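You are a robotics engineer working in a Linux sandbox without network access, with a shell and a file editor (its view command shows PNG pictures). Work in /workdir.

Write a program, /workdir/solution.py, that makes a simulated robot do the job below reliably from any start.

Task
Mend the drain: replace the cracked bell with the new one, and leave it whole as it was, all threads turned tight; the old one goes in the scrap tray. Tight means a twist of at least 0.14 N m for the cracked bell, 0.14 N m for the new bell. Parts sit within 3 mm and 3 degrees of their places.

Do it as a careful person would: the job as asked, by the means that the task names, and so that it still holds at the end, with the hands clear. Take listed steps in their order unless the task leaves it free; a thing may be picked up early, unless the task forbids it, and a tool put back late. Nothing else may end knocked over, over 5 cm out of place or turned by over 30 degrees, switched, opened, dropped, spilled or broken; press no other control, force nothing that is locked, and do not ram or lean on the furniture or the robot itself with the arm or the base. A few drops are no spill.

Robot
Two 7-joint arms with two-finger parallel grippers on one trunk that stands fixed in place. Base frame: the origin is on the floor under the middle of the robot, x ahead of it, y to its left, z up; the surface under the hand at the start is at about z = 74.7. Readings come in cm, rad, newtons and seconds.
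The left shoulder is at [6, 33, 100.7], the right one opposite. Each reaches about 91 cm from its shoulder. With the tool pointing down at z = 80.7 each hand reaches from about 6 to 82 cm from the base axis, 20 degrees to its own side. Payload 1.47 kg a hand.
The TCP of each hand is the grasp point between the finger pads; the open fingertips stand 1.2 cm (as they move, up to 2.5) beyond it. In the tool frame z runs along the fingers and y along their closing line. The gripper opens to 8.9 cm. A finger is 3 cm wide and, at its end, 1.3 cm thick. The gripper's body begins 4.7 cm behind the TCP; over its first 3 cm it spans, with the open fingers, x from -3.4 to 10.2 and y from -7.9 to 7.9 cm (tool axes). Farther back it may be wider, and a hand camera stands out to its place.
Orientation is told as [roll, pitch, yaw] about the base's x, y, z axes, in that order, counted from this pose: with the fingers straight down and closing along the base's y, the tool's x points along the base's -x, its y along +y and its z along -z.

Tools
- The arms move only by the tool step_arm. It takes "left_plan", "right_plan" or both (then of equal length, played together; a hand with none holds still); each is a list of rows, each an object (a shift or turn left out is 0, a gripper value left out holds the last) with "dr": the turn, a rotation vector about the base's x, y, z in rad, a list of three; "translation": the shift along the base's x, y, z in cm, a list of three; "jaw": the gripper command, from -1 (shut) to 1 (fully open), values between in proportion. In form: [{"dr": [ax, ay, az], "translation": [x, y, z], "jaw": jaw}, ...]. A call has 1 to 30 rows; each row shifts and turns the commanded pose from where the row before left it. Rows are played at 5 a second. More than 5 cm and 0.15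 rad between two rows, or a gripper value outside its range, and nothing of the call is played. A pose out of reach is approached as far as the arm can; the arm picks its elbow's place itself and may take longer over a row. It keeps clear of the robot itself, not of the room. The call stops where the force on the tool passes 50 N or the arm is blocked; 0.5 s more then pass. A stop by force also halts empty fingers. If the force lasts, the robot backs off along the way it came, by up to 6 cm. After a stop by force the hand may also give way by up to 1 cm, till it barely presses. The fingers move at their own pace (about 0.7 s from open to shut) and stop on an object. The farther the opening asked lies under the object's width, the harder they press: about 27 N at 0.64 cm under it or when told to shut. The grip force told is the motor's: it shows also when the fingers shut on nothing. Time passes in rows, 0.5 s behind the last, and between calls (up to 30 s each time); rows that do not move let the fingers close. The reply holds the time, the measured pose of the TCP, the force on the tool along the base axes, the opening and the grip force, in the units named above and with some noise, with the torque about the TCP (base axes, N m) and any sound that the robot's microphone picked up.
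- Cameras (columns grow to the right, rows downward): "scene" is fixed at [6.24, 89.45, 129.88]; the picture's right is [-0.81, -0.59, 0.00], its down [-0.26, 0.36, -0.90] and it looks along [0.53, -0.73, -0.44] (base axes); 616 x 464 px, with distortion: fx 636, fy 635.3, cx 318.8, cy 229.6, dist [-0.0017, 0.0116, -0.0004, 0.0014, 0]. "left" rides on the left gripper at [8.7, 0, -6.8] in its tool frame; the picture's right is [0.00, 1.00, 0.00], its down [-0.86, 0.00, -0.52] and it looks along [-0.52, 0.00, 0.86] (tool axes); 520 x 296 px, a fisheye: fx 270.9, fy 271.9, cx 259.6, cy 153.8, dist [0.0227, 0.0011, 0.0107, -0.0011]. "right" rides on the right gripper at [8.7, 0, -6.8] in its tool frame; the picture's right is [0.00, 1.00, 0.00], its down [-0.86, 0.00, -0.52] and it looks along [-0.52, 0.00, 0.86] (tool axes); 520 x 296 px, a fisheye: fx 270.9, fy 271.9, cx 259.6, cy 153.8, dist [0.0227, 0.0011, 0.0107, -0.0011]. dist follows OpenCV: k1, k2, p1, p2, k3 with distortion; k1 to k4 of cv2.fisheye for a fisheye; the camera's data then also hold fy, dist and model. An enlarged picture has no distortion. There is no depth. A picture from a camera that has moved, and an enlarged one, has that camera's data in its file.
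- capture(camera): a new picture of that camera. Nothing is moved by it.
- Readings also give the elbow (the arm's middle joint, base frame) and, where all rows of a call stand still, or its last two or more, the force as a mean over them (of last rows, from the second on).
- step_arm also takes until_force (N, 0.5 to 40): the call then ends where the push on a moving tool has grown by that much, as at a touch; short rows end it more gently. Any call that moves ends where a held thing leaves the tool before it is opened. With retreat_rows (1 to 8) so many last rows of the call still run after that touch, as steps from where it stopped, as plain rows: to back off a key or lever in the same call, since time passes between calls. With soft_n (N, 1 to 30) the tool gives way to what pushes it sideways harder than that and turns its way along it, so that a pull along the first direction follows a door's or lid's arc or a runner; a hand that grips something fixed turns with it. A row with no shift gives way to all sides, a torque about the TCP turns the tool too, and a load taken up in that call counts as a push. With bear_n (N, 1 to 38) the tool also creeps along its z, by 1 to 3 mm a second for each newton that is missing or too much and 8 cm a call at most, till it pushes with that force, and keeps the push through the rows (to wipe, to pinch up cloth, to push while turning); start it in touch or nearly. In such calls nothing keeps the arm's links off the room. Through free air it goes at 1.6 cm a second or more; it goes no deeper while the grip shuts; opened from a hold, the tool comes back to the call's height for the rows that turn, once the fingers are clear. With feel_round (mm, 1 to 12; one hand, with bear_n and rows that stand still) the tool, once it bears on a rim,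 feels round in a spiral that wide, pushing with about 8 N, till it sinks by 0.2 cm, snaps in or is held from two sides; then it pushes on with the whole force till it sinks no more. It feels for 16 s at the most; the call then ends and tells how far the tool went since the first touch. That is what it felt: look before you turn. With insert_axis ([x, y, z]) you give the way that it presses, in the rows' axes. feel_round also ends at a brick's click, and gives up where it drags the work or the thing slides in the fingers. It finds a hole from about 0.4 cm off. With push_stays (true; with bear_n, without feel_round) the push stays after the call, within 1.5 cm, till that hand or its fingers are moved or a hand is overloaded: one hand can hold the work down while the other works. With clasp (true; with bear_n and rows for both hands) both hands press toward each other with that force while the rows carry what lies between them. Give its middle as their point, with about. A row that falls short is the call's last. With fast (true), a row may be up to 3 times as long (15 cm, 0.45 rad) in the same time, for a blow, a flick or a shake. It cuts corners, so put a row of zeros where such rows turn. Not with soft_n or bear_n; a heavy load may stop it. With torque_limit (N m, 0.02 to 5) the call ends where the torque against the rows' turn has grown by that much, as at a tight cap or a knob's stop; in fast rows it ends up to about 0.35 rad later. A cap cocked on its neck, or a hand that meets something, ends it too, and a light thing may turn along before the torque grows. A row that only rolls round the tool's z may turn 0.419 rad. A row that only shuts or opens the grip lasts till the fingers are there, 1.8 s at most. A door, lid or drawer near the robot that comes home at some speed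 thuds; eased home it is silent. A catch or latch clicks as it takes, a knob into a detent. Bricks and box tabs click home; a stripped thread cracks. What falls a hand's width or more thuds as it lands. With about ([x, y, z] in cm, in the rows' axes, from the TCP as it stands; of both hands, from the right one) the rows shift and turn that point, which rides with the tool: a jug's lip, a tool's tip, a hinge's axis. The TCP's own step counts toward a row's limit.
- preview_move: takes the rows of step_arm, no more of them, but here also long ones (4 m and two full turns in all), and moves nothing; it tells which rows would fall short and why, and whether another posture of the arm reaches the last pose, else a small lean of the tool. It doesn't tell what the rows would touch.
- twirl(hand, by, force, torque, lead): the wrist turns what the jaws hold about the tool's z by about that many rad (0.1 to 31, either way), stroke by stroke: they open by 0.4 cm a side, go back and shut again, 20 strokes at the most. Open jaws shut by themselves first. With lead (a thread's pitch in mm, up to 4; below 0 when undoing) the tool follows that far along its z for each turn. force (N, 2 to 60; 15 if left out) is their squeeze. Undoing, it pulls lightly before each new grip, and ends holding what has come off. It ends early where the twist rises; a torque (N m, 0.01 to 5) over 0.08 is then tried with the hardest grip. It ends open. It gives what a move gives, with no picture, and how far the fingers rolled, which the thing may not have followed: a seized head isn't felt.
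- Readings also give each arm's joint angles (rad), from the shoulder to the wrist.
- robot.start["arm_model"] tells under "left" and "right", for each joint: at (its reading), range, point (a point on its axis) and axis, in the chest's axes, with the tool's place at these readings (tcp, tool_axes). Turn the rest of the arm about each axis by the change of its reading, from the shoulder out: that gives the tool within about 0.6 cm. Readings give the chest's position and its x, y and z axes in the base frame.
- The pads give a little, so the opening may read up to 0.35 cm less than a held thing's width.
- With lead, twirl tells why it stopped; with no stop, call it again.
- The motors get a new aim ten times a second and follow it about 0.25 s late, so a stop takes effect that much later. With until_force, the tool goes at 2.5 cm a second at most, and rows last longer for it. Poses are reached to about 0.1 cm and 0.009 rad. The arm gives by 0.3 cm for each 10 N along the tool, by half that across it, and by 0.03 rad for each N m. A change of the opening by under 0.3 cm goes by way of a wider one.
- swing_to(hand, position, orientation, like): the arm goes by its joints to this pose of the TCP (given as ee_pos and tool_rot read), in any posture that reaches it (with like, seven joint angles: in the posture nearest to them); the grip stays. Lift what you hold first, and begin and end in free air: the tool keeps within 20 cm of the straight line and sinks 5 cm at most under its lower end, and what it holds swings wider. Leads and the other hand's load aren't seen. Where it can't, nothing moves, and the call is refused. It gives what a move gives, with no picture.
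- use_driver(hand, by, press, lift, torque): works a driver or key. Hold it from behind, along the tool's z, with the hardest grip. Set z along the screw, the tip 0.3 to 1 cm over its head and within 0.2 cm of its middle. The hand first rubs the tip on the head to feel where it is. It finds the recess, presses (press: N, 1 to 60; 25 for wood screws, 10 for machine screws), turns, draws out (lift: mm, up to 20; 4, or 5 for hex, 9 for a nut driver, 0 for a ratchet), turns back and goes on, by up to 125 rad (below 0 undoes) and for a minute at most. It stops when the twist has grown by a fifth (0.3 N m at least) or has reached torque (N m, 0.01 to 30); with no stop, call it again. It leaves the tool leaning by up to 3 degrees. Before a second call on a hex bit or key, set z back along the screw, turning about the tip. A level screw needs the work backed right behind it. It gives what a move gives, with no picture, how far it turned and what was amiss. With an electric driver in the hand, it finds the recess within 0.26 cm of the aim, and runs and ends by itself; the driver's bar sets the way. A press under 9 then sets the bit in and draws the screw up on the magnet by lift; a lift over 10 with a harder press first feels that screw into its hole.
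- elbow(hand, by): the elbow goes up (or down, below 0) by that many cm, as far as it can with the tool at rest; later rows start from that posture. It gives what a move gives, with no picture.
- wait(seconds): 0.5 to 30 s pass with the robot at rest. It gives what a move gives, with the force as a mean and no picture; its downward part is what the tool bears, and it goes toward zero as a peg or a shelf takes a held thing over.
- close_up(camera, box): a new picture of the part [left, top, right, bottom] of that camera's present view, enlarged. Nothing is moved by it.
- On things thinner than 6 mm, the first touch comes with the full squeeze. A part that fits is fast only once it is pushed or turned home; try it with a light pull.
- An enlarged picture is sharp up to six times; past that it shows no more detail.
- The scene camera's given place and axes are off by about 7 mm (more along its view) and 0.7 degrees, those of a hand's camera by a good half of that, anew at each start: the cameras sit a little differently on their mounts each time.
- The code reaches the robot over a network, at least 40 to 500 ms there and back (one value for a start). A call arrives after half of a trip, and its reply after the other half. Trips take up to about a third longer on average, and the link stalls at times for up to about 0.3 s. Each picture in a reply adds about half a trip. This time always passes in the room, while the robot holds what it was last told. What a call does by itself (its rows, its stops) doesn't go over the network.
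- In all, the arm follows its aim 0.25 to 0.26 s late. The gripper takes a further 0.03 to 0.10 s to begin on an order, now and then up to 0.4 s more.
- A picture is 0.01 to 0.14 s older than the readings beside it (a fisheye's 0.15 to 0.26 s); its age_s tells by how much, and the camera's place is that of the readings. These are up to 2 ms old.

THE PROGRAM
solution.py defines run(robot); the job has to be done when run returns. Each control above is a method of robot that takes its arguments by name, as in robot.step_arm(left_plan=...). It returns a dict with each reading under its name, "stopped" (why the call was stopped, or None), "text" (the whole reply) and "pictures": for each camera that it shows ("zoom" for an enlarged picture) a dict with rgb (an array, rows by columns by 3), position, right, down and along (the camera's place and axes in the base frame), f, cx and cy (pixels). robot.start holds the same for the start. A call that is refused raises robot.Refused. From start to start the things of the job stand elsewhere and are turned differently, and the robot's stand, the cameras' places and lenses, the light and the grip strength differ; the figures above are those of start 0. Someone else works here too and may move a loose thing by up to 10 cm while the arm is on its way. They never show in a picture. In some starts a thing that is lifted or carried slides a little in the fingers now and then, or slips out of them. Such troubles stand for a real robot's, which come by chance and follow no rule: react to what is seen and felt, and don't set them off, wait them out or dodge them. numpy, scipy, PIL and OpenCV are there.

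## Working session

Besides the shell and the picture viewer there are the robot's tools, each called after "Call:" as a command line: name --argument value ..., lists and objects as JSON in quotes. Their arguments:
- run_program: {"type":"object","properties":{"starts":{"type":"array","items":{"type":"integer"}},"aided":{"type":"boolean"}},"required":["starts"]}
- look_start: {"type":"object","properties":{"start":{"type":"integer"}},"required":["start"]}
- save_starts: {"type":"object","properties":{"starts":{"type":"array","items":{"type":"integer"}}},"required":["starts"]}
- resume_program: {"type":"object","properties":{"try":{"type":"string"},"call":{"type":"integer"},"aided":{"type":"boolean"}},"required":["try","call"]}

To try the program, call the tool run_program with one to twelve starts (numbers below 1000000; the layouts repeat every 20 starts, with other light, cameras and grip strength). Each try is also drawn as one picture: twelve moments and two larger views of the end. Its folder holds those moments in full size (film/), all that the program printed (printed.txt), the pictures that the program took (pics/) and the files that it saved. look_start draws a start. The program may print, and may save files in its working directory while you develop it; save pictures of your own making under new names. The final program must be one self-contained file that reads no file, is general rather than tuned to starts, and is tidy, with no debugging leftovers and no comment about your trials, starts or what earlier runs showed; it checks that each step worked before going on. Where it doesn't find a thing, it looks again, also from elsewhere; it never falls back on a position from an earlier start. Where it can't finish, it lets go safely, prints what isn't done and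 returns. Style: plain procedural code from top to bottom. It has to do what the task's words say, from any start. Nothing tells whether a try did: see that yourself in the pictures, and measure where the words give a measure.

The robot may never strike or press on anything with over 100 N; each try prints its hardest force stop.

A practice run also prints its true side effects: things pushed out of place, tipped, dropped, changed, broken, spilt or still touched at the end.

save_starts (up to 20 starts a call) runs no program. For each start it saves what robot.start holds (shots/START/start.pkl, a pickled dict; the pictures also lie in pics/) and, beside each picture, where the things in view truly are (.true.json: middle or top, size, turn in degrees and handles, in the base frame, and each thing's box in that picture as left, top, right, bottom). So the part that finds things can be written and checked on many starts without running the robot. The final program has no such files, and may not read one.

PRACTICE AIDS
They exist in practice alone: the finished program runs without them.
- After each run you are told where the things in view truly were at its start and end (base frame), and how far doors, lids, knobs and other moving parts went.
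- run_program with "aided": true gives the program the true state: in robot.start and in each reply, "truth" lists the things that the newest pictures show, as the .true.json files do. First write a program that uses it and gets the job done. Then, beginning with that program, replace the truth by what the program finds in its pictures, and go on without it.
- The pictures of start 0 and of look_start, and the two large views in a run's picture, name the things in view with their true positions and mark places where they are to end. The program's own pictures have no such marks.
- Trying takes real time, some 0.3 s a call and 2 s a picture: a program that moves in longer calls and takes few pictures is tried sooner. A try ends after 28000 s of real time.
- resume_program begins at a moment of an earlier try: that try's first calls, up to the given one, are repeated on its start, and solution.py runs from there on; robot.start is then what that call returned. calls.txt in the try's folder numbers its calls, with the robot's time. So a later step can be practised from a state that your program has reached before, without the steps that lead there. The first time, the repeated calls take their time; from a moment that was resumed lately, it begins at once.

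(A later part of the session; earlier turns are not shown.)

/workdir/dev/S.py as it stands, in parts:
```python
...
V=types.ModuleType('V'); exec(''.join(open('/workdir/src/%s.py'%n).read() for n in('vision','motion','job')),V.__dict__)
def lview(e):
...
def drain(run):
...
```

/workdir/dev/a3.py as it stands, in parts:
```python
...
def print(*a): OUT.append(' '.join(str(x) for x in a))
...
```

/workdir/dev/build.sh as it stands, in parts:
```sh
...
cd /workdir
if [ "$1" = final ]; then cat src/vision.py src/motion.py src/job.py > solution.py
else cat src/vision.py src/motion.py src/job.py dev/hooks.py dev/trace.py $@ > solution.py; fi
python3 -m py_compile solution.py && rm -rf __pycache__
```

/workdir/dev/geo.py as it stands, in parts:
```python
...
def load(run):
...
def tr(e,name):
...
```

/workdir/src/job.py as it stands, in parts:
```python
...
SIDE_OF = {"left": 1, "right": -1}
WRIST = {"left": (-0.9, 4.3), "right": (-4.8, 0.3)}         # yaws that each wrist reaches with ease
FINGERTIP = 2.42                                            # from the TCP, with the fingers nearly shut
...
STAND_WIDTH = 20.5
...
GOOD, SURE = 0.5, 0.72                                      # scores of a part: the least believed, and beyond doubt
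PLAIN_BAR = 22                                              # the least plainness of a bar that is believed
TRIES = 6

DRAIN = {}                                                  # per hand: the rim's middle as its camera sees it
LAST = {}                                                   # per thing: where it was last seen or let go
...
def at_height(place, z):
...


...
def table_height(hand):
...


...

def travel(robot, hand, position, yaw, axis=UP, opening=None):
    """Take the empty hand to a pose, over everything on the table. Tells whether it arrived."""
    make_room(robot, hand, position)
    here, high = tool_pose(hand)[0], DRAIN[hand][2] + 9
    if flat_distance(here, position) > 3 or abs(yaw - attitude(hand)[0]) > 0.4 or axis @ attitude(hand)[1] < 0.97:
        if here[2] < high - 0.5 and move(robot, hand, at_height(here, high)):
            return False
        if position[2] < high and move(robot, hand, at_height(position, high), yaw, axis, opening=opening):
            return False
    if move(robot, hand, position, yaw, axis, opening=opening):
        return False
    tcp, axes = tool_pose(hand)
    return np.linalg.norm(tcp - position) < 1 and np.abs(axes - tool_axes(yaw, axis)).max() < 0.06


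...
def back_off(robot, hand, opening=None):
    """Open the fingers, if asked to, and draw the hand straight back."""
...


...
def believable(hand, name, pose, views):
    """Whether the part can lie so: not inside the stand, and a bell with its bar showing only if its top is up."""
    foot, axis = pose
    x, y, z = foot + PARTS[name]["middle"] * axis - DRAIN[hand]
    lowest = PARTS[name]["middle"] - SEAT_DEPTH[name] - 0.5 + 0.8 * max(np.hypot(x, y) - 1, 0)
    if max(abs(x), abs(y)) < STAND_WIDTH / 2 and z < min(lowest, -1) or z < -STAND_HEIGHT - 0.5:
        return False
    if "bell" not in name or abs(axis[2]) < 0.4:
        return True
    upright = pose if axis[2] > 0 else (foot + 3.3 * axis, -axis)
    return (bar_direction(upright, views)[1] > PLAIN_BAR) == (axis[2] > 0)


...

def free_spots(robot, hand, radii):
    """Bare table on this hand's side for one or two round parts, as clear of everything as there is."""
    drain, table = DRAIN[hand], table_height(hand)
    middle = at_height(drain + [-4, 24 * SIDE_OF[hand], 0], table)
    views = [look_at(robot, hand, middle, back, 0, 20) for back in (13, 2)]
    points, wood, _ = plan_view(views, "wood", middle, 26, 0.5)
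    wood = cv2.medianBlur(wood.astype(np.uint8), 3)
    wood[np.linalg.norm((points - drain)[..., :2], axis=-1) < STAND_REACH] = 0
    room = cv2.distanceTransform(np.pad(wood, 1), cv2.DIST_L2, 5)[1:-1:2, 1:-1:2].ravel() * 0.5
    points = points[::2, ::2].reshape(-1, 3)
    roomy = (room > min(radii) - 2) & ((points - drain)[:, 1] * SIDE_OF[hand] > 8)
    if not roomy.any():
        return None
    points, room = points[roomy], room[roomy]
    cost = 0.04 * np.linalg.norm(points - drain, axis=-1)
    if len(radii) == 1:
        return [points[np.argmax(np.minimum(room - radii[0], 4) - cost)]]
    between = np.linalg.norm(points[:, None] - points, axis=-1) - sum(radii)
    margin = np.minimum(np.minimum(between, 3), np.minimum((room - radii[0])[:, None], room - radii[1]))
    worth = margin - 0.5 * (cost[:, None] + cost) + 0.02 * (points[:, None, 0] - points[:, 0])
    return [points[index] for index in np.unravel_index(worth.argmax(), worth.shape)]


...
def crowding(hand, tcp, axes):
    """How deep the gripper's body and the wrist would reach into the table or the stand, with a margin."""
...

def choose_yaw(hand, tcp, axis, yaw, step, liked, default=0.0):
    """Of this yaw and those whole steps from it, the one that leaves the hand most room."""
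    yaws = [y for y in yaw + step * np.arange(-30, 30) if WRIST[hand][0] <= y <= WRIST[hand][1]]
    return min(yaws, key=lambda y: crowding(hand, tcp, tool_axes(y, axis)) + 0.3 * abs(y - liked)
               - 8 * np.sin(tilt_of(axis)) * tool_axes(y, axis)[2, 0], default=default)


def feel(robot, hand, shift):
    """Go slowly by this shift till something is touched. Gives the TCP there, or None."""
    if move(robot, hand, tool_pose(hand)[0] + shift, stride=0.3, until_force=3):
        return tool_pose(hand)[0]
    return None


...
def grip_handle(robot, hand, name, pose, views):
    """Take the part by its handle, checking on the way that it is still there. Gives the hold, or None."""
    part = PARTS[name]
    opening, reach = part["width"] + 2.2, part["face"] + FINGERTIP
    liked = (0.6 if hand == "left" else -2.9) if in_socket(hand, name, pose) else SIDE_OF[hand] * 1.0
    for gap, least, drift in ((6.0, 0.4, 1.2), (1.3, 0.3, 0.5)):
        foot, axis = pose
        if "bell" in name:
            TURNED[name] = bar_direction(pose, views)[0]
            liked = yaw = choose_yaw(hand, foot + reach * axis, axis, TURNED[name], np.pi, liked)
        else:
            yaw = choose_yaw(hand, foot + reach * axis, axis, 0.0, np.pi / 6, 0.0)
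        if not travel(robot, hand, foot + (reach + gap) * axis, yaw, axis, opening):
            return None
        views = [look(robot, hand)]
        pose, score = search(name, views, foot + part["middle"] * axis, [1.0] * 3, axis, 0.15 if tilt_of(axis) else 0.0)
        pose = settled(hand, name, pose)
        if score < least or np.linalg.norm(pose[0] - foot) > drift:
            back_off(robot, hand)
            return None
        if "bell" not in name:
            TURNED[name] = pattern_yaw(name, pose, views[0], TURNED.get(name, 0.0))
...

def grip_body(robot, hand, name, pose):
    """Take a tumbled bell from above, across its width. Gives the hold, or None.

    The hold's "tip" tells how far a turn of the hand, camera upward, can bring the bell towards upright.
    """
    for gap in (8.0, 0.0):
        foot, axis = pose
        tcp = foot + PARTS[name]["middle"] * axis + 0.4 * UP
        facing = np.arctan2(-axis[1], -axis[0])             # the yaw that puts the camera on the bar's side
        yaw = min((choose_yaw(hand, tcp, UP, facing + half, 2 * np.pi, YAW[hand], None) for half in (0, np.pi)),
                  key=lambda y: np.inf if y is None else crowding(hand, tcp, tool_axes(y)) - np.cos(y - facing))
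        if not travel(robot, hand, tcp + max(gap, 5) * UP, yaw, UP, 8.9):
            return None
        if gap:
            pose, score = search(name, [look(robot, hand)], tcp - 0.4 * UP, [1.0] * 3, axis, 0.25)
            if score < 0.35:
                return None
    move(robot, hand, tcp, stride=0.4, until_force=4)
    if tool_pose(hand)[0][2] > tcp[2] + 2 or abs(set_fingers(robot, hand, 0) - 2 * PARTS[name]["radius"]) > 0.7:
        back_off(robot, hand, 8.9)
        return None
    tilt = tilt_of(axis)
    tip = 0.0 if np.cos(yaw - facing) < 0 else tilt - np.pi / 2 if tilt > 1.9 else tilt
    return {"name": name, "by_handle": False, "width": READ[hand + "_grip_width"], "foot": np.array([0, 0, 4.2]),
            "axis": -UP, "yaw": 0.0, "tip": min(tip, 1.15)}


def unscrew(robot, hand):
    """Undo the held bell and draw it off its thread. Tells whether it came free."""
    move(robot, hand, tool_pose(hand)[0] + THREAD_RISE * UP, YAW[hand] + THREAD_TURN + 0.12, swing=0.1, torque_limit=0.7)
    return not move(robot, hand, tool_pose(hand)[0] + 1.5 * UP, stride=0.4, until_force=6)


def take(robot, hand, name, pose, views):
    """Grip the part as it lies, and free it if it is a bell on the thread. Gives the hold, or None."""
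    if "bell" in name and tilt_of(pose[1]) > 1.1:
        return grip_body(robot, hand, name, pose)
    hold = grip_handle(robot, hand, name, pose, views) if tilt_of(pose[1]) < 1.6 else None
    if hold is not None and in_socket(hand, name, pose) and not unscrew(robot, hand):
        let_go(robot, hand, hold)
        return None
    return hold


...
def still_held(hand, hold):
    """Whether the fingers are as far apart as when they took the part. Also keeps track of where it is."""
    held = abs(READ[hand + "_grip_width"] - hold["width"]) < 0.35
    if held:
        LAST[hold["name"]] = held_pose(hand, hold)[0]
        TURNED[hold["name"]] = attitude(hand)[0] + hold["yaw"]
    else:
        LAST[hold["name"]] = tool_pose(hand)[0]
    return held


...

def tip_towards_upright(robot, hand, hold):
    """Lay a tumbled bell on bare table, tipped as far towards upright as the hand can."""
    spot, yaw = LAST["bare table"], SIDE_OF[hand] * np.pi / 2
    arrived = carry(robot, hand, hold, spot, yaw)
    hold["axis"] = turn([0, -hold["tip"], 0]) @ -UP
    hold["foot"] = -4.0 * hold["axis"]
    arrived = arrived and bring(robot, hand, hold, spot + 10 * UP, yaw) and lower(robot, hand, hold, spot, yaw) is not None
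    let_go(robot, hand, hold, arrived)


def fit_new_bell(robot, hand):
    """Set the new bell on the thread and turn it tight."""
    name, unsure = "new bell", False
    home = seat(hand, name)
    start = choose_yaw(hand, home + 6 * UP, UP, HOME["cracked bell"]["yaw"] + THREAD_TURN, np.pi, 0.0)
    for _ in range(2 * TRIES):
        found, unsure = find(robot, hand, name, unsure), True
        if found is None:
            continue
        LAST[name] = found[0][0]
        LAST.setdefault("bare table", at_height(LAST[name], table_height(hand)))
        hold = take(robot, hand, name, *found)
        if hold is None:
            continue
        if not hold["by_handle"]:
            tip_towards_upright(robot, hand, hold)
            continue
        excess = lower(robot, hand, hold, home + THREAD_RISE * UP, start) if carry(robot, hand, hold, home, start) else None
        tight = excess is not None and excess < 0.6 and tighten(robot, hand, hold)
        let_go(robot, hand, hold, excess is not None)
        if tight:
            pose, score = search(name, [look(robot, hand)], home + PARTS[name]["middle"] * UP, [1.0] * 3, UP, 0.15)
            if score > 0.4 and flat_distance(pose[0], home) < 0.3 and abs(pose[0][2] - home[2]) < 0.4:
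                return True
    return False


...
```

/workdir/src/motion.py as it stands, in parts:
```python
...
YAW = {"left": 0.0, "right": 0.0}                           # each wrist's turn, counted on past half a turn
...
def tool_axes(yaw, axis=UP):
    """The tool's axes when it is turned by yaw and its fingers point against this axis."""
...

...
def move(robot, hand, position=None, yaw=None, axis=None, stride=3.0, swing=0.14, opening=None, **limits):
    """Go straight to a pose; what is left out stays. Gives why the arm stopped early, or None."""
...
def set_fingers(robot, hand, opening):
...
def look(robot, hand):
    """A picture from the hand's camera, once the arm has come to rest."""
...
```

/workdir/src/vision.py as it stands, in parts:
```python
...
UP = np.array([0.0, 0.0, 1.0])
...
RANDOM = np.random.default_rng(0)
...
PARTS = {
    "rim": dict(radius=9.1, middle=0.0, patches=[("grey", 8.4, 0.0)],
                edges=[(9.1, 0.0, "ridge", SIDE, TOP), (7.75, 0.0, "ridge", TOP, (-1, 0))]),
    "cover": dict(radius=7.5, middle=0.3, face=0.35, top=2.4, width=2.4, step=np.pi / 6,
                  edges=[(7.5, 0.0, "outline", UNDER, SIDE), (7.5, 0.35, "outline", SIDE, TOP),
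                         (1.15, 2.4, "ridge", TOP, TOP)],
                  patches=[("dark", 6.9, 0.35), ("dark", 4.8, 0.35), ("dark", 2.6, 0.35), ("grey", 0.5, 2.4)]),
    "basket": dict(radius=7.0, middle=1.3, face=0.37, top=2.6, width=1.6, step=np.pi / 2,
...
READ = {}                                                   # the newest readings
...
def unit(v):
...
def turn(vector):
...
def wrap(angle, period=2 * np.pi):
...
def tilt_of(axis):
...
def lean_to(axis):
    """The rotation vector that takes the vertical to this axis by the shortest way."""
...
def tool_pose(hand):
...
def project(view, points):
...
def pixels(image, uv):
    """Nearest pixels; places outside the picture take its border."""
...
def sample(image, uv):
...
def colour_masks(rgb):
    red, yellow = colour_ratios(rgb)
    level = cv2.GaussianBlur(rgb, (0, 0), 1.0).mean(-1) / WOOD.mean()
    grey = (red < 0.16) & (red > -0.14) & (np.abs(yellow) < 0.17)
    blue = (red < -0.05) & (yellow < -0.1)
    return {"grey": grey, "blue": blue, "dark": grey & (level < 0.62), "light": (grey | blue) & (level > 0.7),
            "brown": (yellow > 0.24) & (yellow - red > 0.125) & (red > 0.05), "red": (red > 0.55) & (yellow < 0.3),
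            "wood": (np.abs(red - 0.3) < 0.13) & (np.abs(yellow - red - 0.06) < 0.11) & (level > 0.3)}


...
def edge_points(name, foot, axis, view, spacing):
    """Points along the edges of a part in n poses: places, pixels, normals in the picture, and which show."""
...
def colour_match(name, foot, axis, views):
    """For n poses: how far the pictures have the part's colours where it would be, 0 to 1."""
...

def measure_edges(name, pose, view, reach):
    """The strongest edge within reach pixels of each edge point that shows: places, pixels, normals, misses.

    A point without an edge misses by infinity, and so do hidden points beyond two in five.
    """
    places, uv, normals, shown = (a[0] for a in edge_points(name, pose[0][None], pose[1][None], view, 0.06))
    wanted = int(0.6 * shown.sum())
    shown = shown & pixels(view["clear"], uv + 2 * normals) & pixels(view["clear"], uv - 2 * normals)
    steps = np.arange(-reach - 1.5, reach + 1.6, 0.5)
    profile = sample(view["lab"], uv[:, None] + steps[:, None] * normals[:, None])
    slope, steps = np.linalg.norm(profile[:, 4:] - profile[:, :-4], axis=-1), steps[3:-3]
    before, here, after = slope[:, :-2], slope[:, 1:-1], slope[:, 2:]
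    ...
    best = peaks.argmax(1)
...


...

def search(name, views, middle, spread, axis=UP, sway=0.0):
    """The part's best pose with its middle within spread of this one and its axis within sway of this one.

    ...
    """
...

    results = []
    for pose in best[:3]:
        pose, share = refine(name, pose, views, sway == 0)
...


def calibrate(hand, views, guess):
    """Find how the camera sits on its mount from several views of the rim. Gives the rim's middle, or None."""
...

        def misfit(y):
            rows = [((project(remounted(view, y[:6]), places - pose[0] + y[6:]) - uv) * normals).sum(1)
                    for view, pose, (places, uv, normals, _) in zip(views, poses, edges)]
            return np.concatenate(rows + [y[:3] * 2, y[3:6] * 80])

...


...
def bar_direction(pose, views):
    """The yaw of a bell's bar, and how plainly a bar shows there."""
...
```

```bash
cd /workdir && python3 - <<'E'
v=open('src/vision.py').read()
a=v.index('def measure_edges'); b=v.index('def search')
v=v[:a]+'''def visible_edge_points(name, pose, view):
    """The edge points that nothing hides: places, pixels and normals. Also how many face the camera at all."""
    places, uv, normals, facing = (a[0] for a in edge_points(name, pose[0][None], pose[1][None], view, 0.06))
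    shown = facing & pixels(view["clear"], uv + 2 * normals) & pixels(view["clear"], uv - 2 * normals)
    return places[shown], uv[shown], normals[shown], facing.sum()


def measure_edges(name, pose, view, reach):
    """The strongest edge within reach pixels of each visible edge point: places, pixels and normals."""
    places, uv, normals, _ = visible_edge_points(name, pose, view)
    if len(places) == 0:
        return places, uv, normals
    steps = np.arange(-reach - 1.5, reach + 1.6, 0.5)
    profile = sample(view["lab"], uv[:, None] + steps[:, None] * normals[:, None])
    slope, steps = np.linalg.norm(profile[:, 4:] - profile[:, :-4], axis=-1), steps[3:-3]
    before, here, after = slope[:, :-2], slope[:, 1:-1], slope[:, 2:]
    peaks = np.sqrt(here) * ((here >= before) & (here > after) & (here > 2.5)) / (1 + (steps / reach) ** 2)
    best, found = peaks.argmax(1), peaks.max(1) > 0
    before, here, after = (a[np.arange(len(best)), best] for a in (before, here, after))
    miss = steps[best] + 0.25 * (before - after) / np.minimum(before - 2 * here + after, -1e-6)
    return places[found], (uv + miss[:, None] * normals)[found], normals[found]


def refine(name, pose, views, firm):
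    """Fit the pose to the edges in the pictures; firm holds the axis as it is."""
    for reach in (4, 2.5, 1.5):
        foot, axis = pose
        edges = [measure_edges(name, pose, view, reach) for view in views]
        across = turn(lean_to(axis))[:, :2]

        def misfit(x):
            spin = turn(across @ x[3:] / 5)
            rows = [((project(view, (places - foot) @ spin.T + foot + x[:3]) - uv) * normals).sum(1)
                    for view, (places, uv, normals) in zip(views, edges)]
            return np.concatenate(rows + [x[:3] * 0.5, x[3:] * (1000 if firm else 0.5)])

        x = least_squares(misfit, np.zeros(5), loss="cauchy", f_scale=0.6, max_nfev=12).x
        pose = foot + x[:3], axis if firm else turn(across @ x[3:] / 5) @ axis
    return pose


def pose_score(name, pose, views):
    """How well the pictures bear a pose out, 0 to 1: by its colours, and by edges that run where its own do."""
    hits, count = 0, 10
    for view in views:
        _, uv, normals, facing = visible_edge_points(name, pose, view)
        count += max(len(uv), 0.6 * facing)
        if len(uv):
            steps = np.stack([normals, normals[:, ::-1] * [1, -1]])
            across, along = np.linalg.norm(sample(view["lab"], uv + steps) - sample(view["lab"], uv - steps), axis=-1)
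            hits += (across > 3 * along + 1.5).sum()
    return hits / count * np.sqrt(colour_match(name, pose[0][None], pose[1][None], views)[0])


'''+v[b:]
a=v.index('    results = []\n'); b=v.index('def calibrate')
v=v[:a]+'''    poses = [refine(name, pose, views, sway == 0) for pose in best[:3]]
    return max(((pose, pose_score(name, pose, views)) for pose in poses), key=lambda found: found[1])


'''+v[b:]
v=v.replace('(places, uv, normals, _) in zip(views, poses, edges)','(places, uv, normals) in zip(views, poses, edges)')
v=v.replace(', ("dark", 2.6, 0.35), ("grey", 0.5, 2.4)])',', ("dark", 2.6, 0.35)])')
v=v.replace('''    return {"grey": grey, "blue": blue, "dark": grey & (level < 0.62), "light": (grey | blue) & (level > 0.7),
''','''    return {"grey": grey, "blue": blue, "light": (grey | blue) & (level > 0.7),
            "dark": (np.abs(red) < 0.22) & (np.abs(yellow) < 0.27) & (level < 0.62),
''')
open('src/vision.py','w').write(v)

j=open('src/job.py').read()
j=j.replace('PLAIN_BAR = 22 ','PLAIN_BAR = 28 ')
j=j.replace('''    if "bell" not in name or abs(axis[2]) < 0.4:
        return True
    upright = pose if axis[2] > 0 else (foot + 3.3 * axis, -axis)
    return (bar_direction(upright, views)[1] > PLAIN_BAR) == (axis[2] > 0)
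''','''    facing = np.mean([unit(view["eye"] - foot) @ axis for view in views])
    if "bell" not in name or abs(facing) < 0.65:
        return True
    near_end = pose if facing > 0 else (foot + 3.3 * axis, -axis)
    return (bar_direction(near_end, views)[1] > PLAIN_BAR) == (facing > 0)
''').replace('a bell with its bar showing only if its top is up','a bell with a bar only at its top')
j=j.replace('''def travel(robot, hand, position, yaw, axis=UP, opening=None):''','''def travel(robot, hand, position, yaw, axis=UP, opening=None, **limits):''')
j=j.replace('''    if move(robot, hand, position, yaw, axis, opening=opening):
        return False
    tcp, axes''','''    if move(robot, hand, position, yaw, axis, opening=opening, **limits):
        return False
    tcp, axes''')
j=j.replace('''    for gap, least, drift in ((6.0, 0.4, 1.2), (1.3, 0.3, 0.5)):''','''    for gap, least, drift, limits in ((6.0, 0.4, 1.2, {}), (1.3, 0.3, 0.5, {"until_force": 5})):''')
j=j.replace('''        if not travel(robot, hand, foot + (reach + gap) * axis, yaw, axis, opening):
            return None''','''        if not travel(robot, hand, foot + (reach + gap) * axis, yaw, axis, opening, **limits):
            back_off(robot, hand)
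            return None''')
j=j.replace('''    return not move(robot, hand, tool_pose(hand)[0] + 1.5 * UP, stride=0.4, until_force=6)''','''    free = tool_pose(hand)[0] + 1.5 * UP
    return any(not move(robot, hand, free, stride=0.4, until_force=6) for _ in range(2))''')
a=j.index('def grip_body'); b=j.index('def unscrew')
j=j[:a]+'''def across_body(hand, pose):
    """A grip on a tumbled bell from above, across its width, with the camera on the bar's side if it can be."""
    foot, axis = pose
    tcp, tilt = foot + 1.7 * axis + 0.4 * UP, tilt_of(axis)
    facing = np.arctan2(-axis[1], -axis[0])
    yaw = choose_yaw(hand, tcp, UP, facing, np.pi if tilt < 3.0 else 0.3, facing, 2 * np.pi)
    tip = tilt - np.pi / 2 if tilt > 1.9 else tilt
    return {"tcp": tcp, "yaw": yaw, "axis": UP, "opening": 8.9, "widths": (6.5, 7.9), "foot": np.array([0, 0, 4.0]),
            "tip": min(tip, 1.15) if np.cos(yaw - facing) > 0 or tilt > 3.0 else 0.0}


def over_lip(hand, pose):
    """A grip on the wall of a bell that lies open end up, where its lip is highest."""
    foot, axis = pose
    outward = unit(np.cross(axis, np.cross(UP + RANDOM.normal(0, 0.1, 3), axis)))
    lean = unit(UP - axis)
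    tcp = foot + 0.8 * axis + 3.35 * outward + (FINGERTIP - 0.8) * lean
    level = turn(-lean_to(lean)) @ outward
    yaw = choose_yaw(hand, tcp, lean, np.arctan2(-level[0], level[1]), np.pi, YAW[hand])
    return {"tcp": tcp, "yaw": yaw, "axis": lean, "opening": 2.6, "widths": (0.12, 1.2), "tip": 0.0,
            "foot": np.array([0, -3.4 * np.sign(outward @ tool_axes(yaw, lean)[:, 1]), 5.6])}


def grip_tumbled(robot, hand, name, pose):
    """Take a bell whose bar is out of reach. Gives the hold, or None.

    The hold's "tip" tells how far a turn of the hand, camera upward, can bring the bell towards upright.
    """
    hemmed_in = np.abs(pose[0] - DRAIN[hand])[:2].max() < STAND_WIDTH / 2 + 7
    plan = over_lip if hemmed_in and tilt_of(pose[1]) > 2.0 else across_body
    grip = plan(hand, pose)
    if not travel(robot, hand, grip["tcp"] + 8 * grip["axis"], grip["yaw"], grip["axis"], grip["opening"]):
        return None
    pose, score = search(name, [look(robot, hand)], pose[0] + PARTS[name]["middle"] * pose[1], [1.0] * 3, pose[1], 0.25)
    grip = plan(hand, pose)
    if score < 0.4 or not travel(robot, hand, grip["tcp"] + 6 * grip["axis"], grip["yaw"], grip["axis"]):
        return None
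    move(robot, hand, grip["tcp"], stride=0.4, until_force=4)
    if not grip["widths"][0] < set_fingers(robot, hand, 0) < grip["widths"][1]:
        back_off(robot, hand, grip["opening"])
        return None
    return {"name": name, "by_handle": False, "width": READ[hand + "_grip_width"], "foot": grip["foot"], "axis": -UP,
            "yaw": 0.0, "tip": grip["tip"]}


'''+j[b:]
j=j.replace('return grip_body(robot, hand, name, pose)','return grip_tumbled(robot, hand, name, pose)')
a=j.index('def choose_yaw'); b=j.index('def feel')
j=j[:a]+'''def choose_yaw(hand, tcp, axis, yaw, step, liked, period=100.0):
    """Of this yaw and those whole steps from it, one that leaves the hand room, its camera up, near the liked one."""
    yaws = [y for y in yaw + step * np.arange(-30, 30) if WRIST[hand][0] <= y <= WRIST[hand][1]]
    return min(yaws, key=lambda y: crowding(hand, tcp, tool_axes(y, axis)) + 0.3 * abs(wrap(y - liked, period))
               - 8 * np.sin(tilt_of(axis)) * tool_axes(y, axis)[2, 0])


'''+j[b:]
j=j.replace('''    held = abs(READ[hand + "_grip_width"] - hold["width"]) < 0.35''','''    held = abs(READ[hand + "_grip_width"] - hold["width"]) < min(0.35, 0.7 * hold["width"])''')
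j=j.replace('''def free_spots(robot, hand, radii):
    """Bare table on this hand's side for one or two round parts, as clear of everything as there is."""''','''def free_spots(robot, hand, radii, leaving=None):
    """Bare table on this hand's side for one or two round parts, counting as bare the place that a part is leaving."""''')
j=j.replace('''    wood = cv2.medianBlur(wood.astype(np.uint8), 3)
''','''    wood = cv2.medianBlur(wood.astype(np.uint8), 3)
    if leaving is not None:
        wood[np.linalg.norm((points - leaving)[..., :2], axis=-1) < 5] = 1
''')
j=j.replace('''def tip_towards_upright(robot, hand, hold):
    """Lay a tumbled bell on bare table, tipped as far towards upright as the hand can."""
    spot, yaw = LAST["bare table"], SIDE_OF[hand] * np.pi / 2
''','''def tip_towards_upright(robot, hand, hold, spot):
    """Lay a tumbled bell on the table, tipped as far towards upright as the hand can."""
    yaw = SIDE_OF[hand] * np.pi / 2
''').replace('''    hold["axis"] = turn([0, -hold["tip"], 0]) @ -UP
    hold["foot"] = -4.0 * hold["axis"]
''','''    for key in ("axis", "foot"):
        hold[key] = turn([0, -hold["tip"], 0]) @ hold[key]
''')
j=j.replace('''        LAST.setdefault("bare table", at_height(LAST[name], table_height(hand)))
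''','''        if tilt_of(found[0][1]) > TUMBLED and spots is None:
            spots = free_spots(robot, hand, [9.0], LAST[name]) or [at_height(LAST[name], table_height(hand))]
''').replace('tip_towards_upright(robot, hand, hold)\n','tip_towards_upright(robot, hand, hold, spots[0])\n').replace('''    name, unsure = "new bell", False
''','''    name, unsure, spots = "new bell", False, None
''').replace('tilt_of(pose[1]) > 1.1:','tilt_of(pose[1]) > TUMBLED:').replace('TRIES = 6','TUMBLED = 1.1                                               # the tilt past which a bell is not taken by its bar\nTRIES = 6')
open('src/job.py','w').write(j)
t=open('dev/trace.py').read().replace('grip_body','grip_tumbled'); open('dev/trace.py','w').write(t)
t=open('dev/sum.py').read().replace('grip_body','grip_tumbled'); open('dev/sum.py','w').write(t)
E
cd dev && cat > f7.py <<'E'
# scores of the single-view searches of normal operation, with the present code
from S import *
from multiprocessing import Pool
import collections
def job(run):
    cv2.setNumThreads(1); L=load(run); drain(run); out=[]; rng=np.random.default_rng(0)
    for i,e in enumerate(L):
        h=e['hand']; tag=e['tag'].split(' ')[0]
        if i<5 and h=='left':
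            p,s=V.search('rim',[lview(e)],V.DRAIN[h],[1.8,1.8,1.3]); out.append(('rim','survey',s,0,0,run,i)); continue
        if tag not in('find','grip_handle','measure_hold','put_back','fit_new_bell'): continue
        ts=[(n,tr(e,n)) for n in('cover','basket','cracked bell','new bell') if tr(e,n) and (n in e['tag'] or tag in('measure_hold','fit_new_bell'))]
        if tag=='fit_new_bell': ts=[x for x in ts if x[0]=='new bell']
        if not ts: continue
        n,t=min(ts,key=lambda x:np.linalg.norm(x[1]['centre']-e['pos']))
        if t['tilt']>6: continue
        f=np.array(t['centre'])-[0,0,t['size'][2]/2]
        p,s=V.search(n,[lview(e)],f+V.PARTS[n]['middle']*V.UP+rng.normal(0,.2,3),[.9]*3,V.UP,.15 if tag in('measure_hold','fit_new_bell') else 0.)
        out.append((n,tag,s,np.linalg.norm((p[0]+p[1]*t['size'][2]/2-t['centre'])[:2]),abs(np.degrees(V.tilt_of(p[1]))-t['tilt']),run,i))
    return out
runs=[d.split('/')[-1] for p in sys.argv[1:] for d in sorted(glob.glob('/workdir/runs/'+p+'*'))]
R=sum(Pool(2).map(job,runs,1),[]); G=collections.defaultdict(list)
for r in R: G[r[:2]].append(r)
for k in sorted(G):
    g=G[k]; s=np.array([r[2:5] for r in g]); w=g[s[:,1].argmax()]; m=g[s[:,0].argmin()]
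    print(k,len(g),'score min %.2f (%s %d) p10 %.2f med %.2f | err med %.2f max %.2f (%s %d) | dtilt max %.1f'%(s[:,0].min(),*m[5:],np.percentile(s[:,0],10),np.median(s[:,0]),np.median(s[:,1]),s[:,1].max(),*w[5:],s[:,2].max()))
E
export OMP_NUM_THREADS=1; time python3 f7.py 015 016
```

```text
('basket', 'find') 43 score min 0.55 (015_start3 18) p10 0.59 med 0.73 | err med 0.11 max 0.36 (016_start12 17) | dtilt max 4.0
('basket', 'grip_handle') 46 score min 0.43 (016_start12 20) p10 0.60 med 0.68 | err med 0.09 max 0.19 (015_start2 44) | dtilt max 4.0
('basket', 'measure_hold') 52 score min 0.63 (015_start3 25) p10 0.66 med 0.71 | err med 0.10 max 0.23 (016_start14 21) | dtilt max 0.7
('basket', 'put_back') 6 score min 0.59 (015_start3 54) p10 0.61 med 0.69 | err med 0.11 max 0.16 (015_start4 48) | dtilt max 0.0
('cover', 'find') 32 score min 0.64 (015_start6 7) p10 0.69 med 0.84 | err med 0.10 max 0.21 (015_start3 13) | dtilt max 0.0
('cover', 'grip_handle') 36 score min 0.51 (016_start12 9) p10 0.57 med 0.74 | err med 0.13 max 0.37 (015_start4 8) | dtilt max 0.0
('cover', 'measure_hold') 50 score min 0.54 (015_start5 57) p10 0.58 med 0.70 | err med 0.08 max 0.19 (016_start14 11) | dtilt max 3.3
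('cover', 'put_back') 6 score min 0.65 (015_start3 61) p10 0.66 med 0.71 | err med 0.26 max 0.47 (015_start5 59) | dtilt max 0.0
('cracked bell', 'find') 12 score min 0.71 (015_start4 34) p10 0.71 med 0.75 | err med 0.12 max 0.22 (015_start2 34) | dtilt max 0.0
('cracked bell', 'grip_handle') 12 score min 0.55 (015_start10 29) p10 0.57 med 0.68 | err med 0.08 max 0.17 (015_start2 29) | dtilt max 0.0
('cracked bell', 'measure_hold') 18 score min 0.50 (015_start2 30) p10 0.54 med 0.61 | err med 0.09 max 0.17 (015_start5 32) | dtilt max 0.9
('new bell', 'find') 6 score min 0.76 (015_start3 41) p10 0.77 med 0.82 | err med 0.12 max 0.20 (015_start2 35) | dtilt max 0.0
('new bell', 'fit_new_bell') 6 score min 0.78 (015_start2 41) p10 0.78 med 0.82 | err med 0.09 max 0.15 (015_start2 41) | dtilt max 0.8
('new bell', 'grip_handle') 12 score min 0.65 (015_start3 43) p10 0.70 med 0.76 | err med 0.13 max 0.16 (015_start3 43) | dtilt max 0.0
('new bell', 'measure_hold') 18 score min 0.37 (015_start3 44) p10 0.45 med 0.52 | err med 0.09 max 0.29 (015_start5 38) | dtilt max 7.4
('rim', 'survey') 60 score min 0.76 (015_start3 0) p10 0.78 med 0.85 | err med 0.00 max 0.00 (015_start10 0) | dtilt max 0.0
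real	2m47.552s
user	5m12.106s
sys	0m14.208s
```

```bash
cd /workdir; ls; ls src dev runs | head -120; wc -l src/*.py; cat dev/build.sh
```

```text
dev
pics
runs
shots
solution.py
src
start0
dev:
S.py
a1.py
a2.py
a3.py
build.sh
c1.py
cal.pkl
e1.py
e2.py
e3.py
e4.py
e5.py
ev.py
f1.py
f2.py
f3.py
f4.py
f5.py
f6.py
f7.py
fit0.py
fix.pkl
geo.py
hooks.py
lib0.py
loop.py
mont.py
q1.py
sab.py
sum.py
t1.py
t10.py
t11.py
t2.py
t3.py
t4.py
t5.py
t6.py
t7.py
t8.py
t9.py
trace.py
v.py

runs:
002_start0
003_start0
004_start0
005_start0
006_start0
007_start0
008_start1
008_start2
008_start3
008_start4
009_start10
009_start2
009_start3
009_start5
009_start6
009_start7
009_start8
009_start9
010_start1
010_start27
010_start28
010_start6
010_start7
010_start8
011_start3
011_start8
011_start9
012_start7
013_start7
013_start9
014_start7
015_start10
015_start2
015_start3
015_start4
015_start5
015_start6
016_start11
016_start12
016_start13
016_start14
016_start15
016_start16
017_start16
017_start17
017_start18
017_start19

src:
job.py
motion.py
vision.py
  606 src/job.py
   60 src/motion.py
  401 src/vision.py
 1067 total
#!/bin/bash
cd /workdir
if [ "$1" = final ]; then cat src/vision.py src/motion.py src/job.py > solution.py
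else cat src/vision.py src/motion.py src/job.py dev/hooks.py dev/trace.py $@ > solution.py; fi
python3 -m py_compile solution.py && rm -rf __pycache__
```

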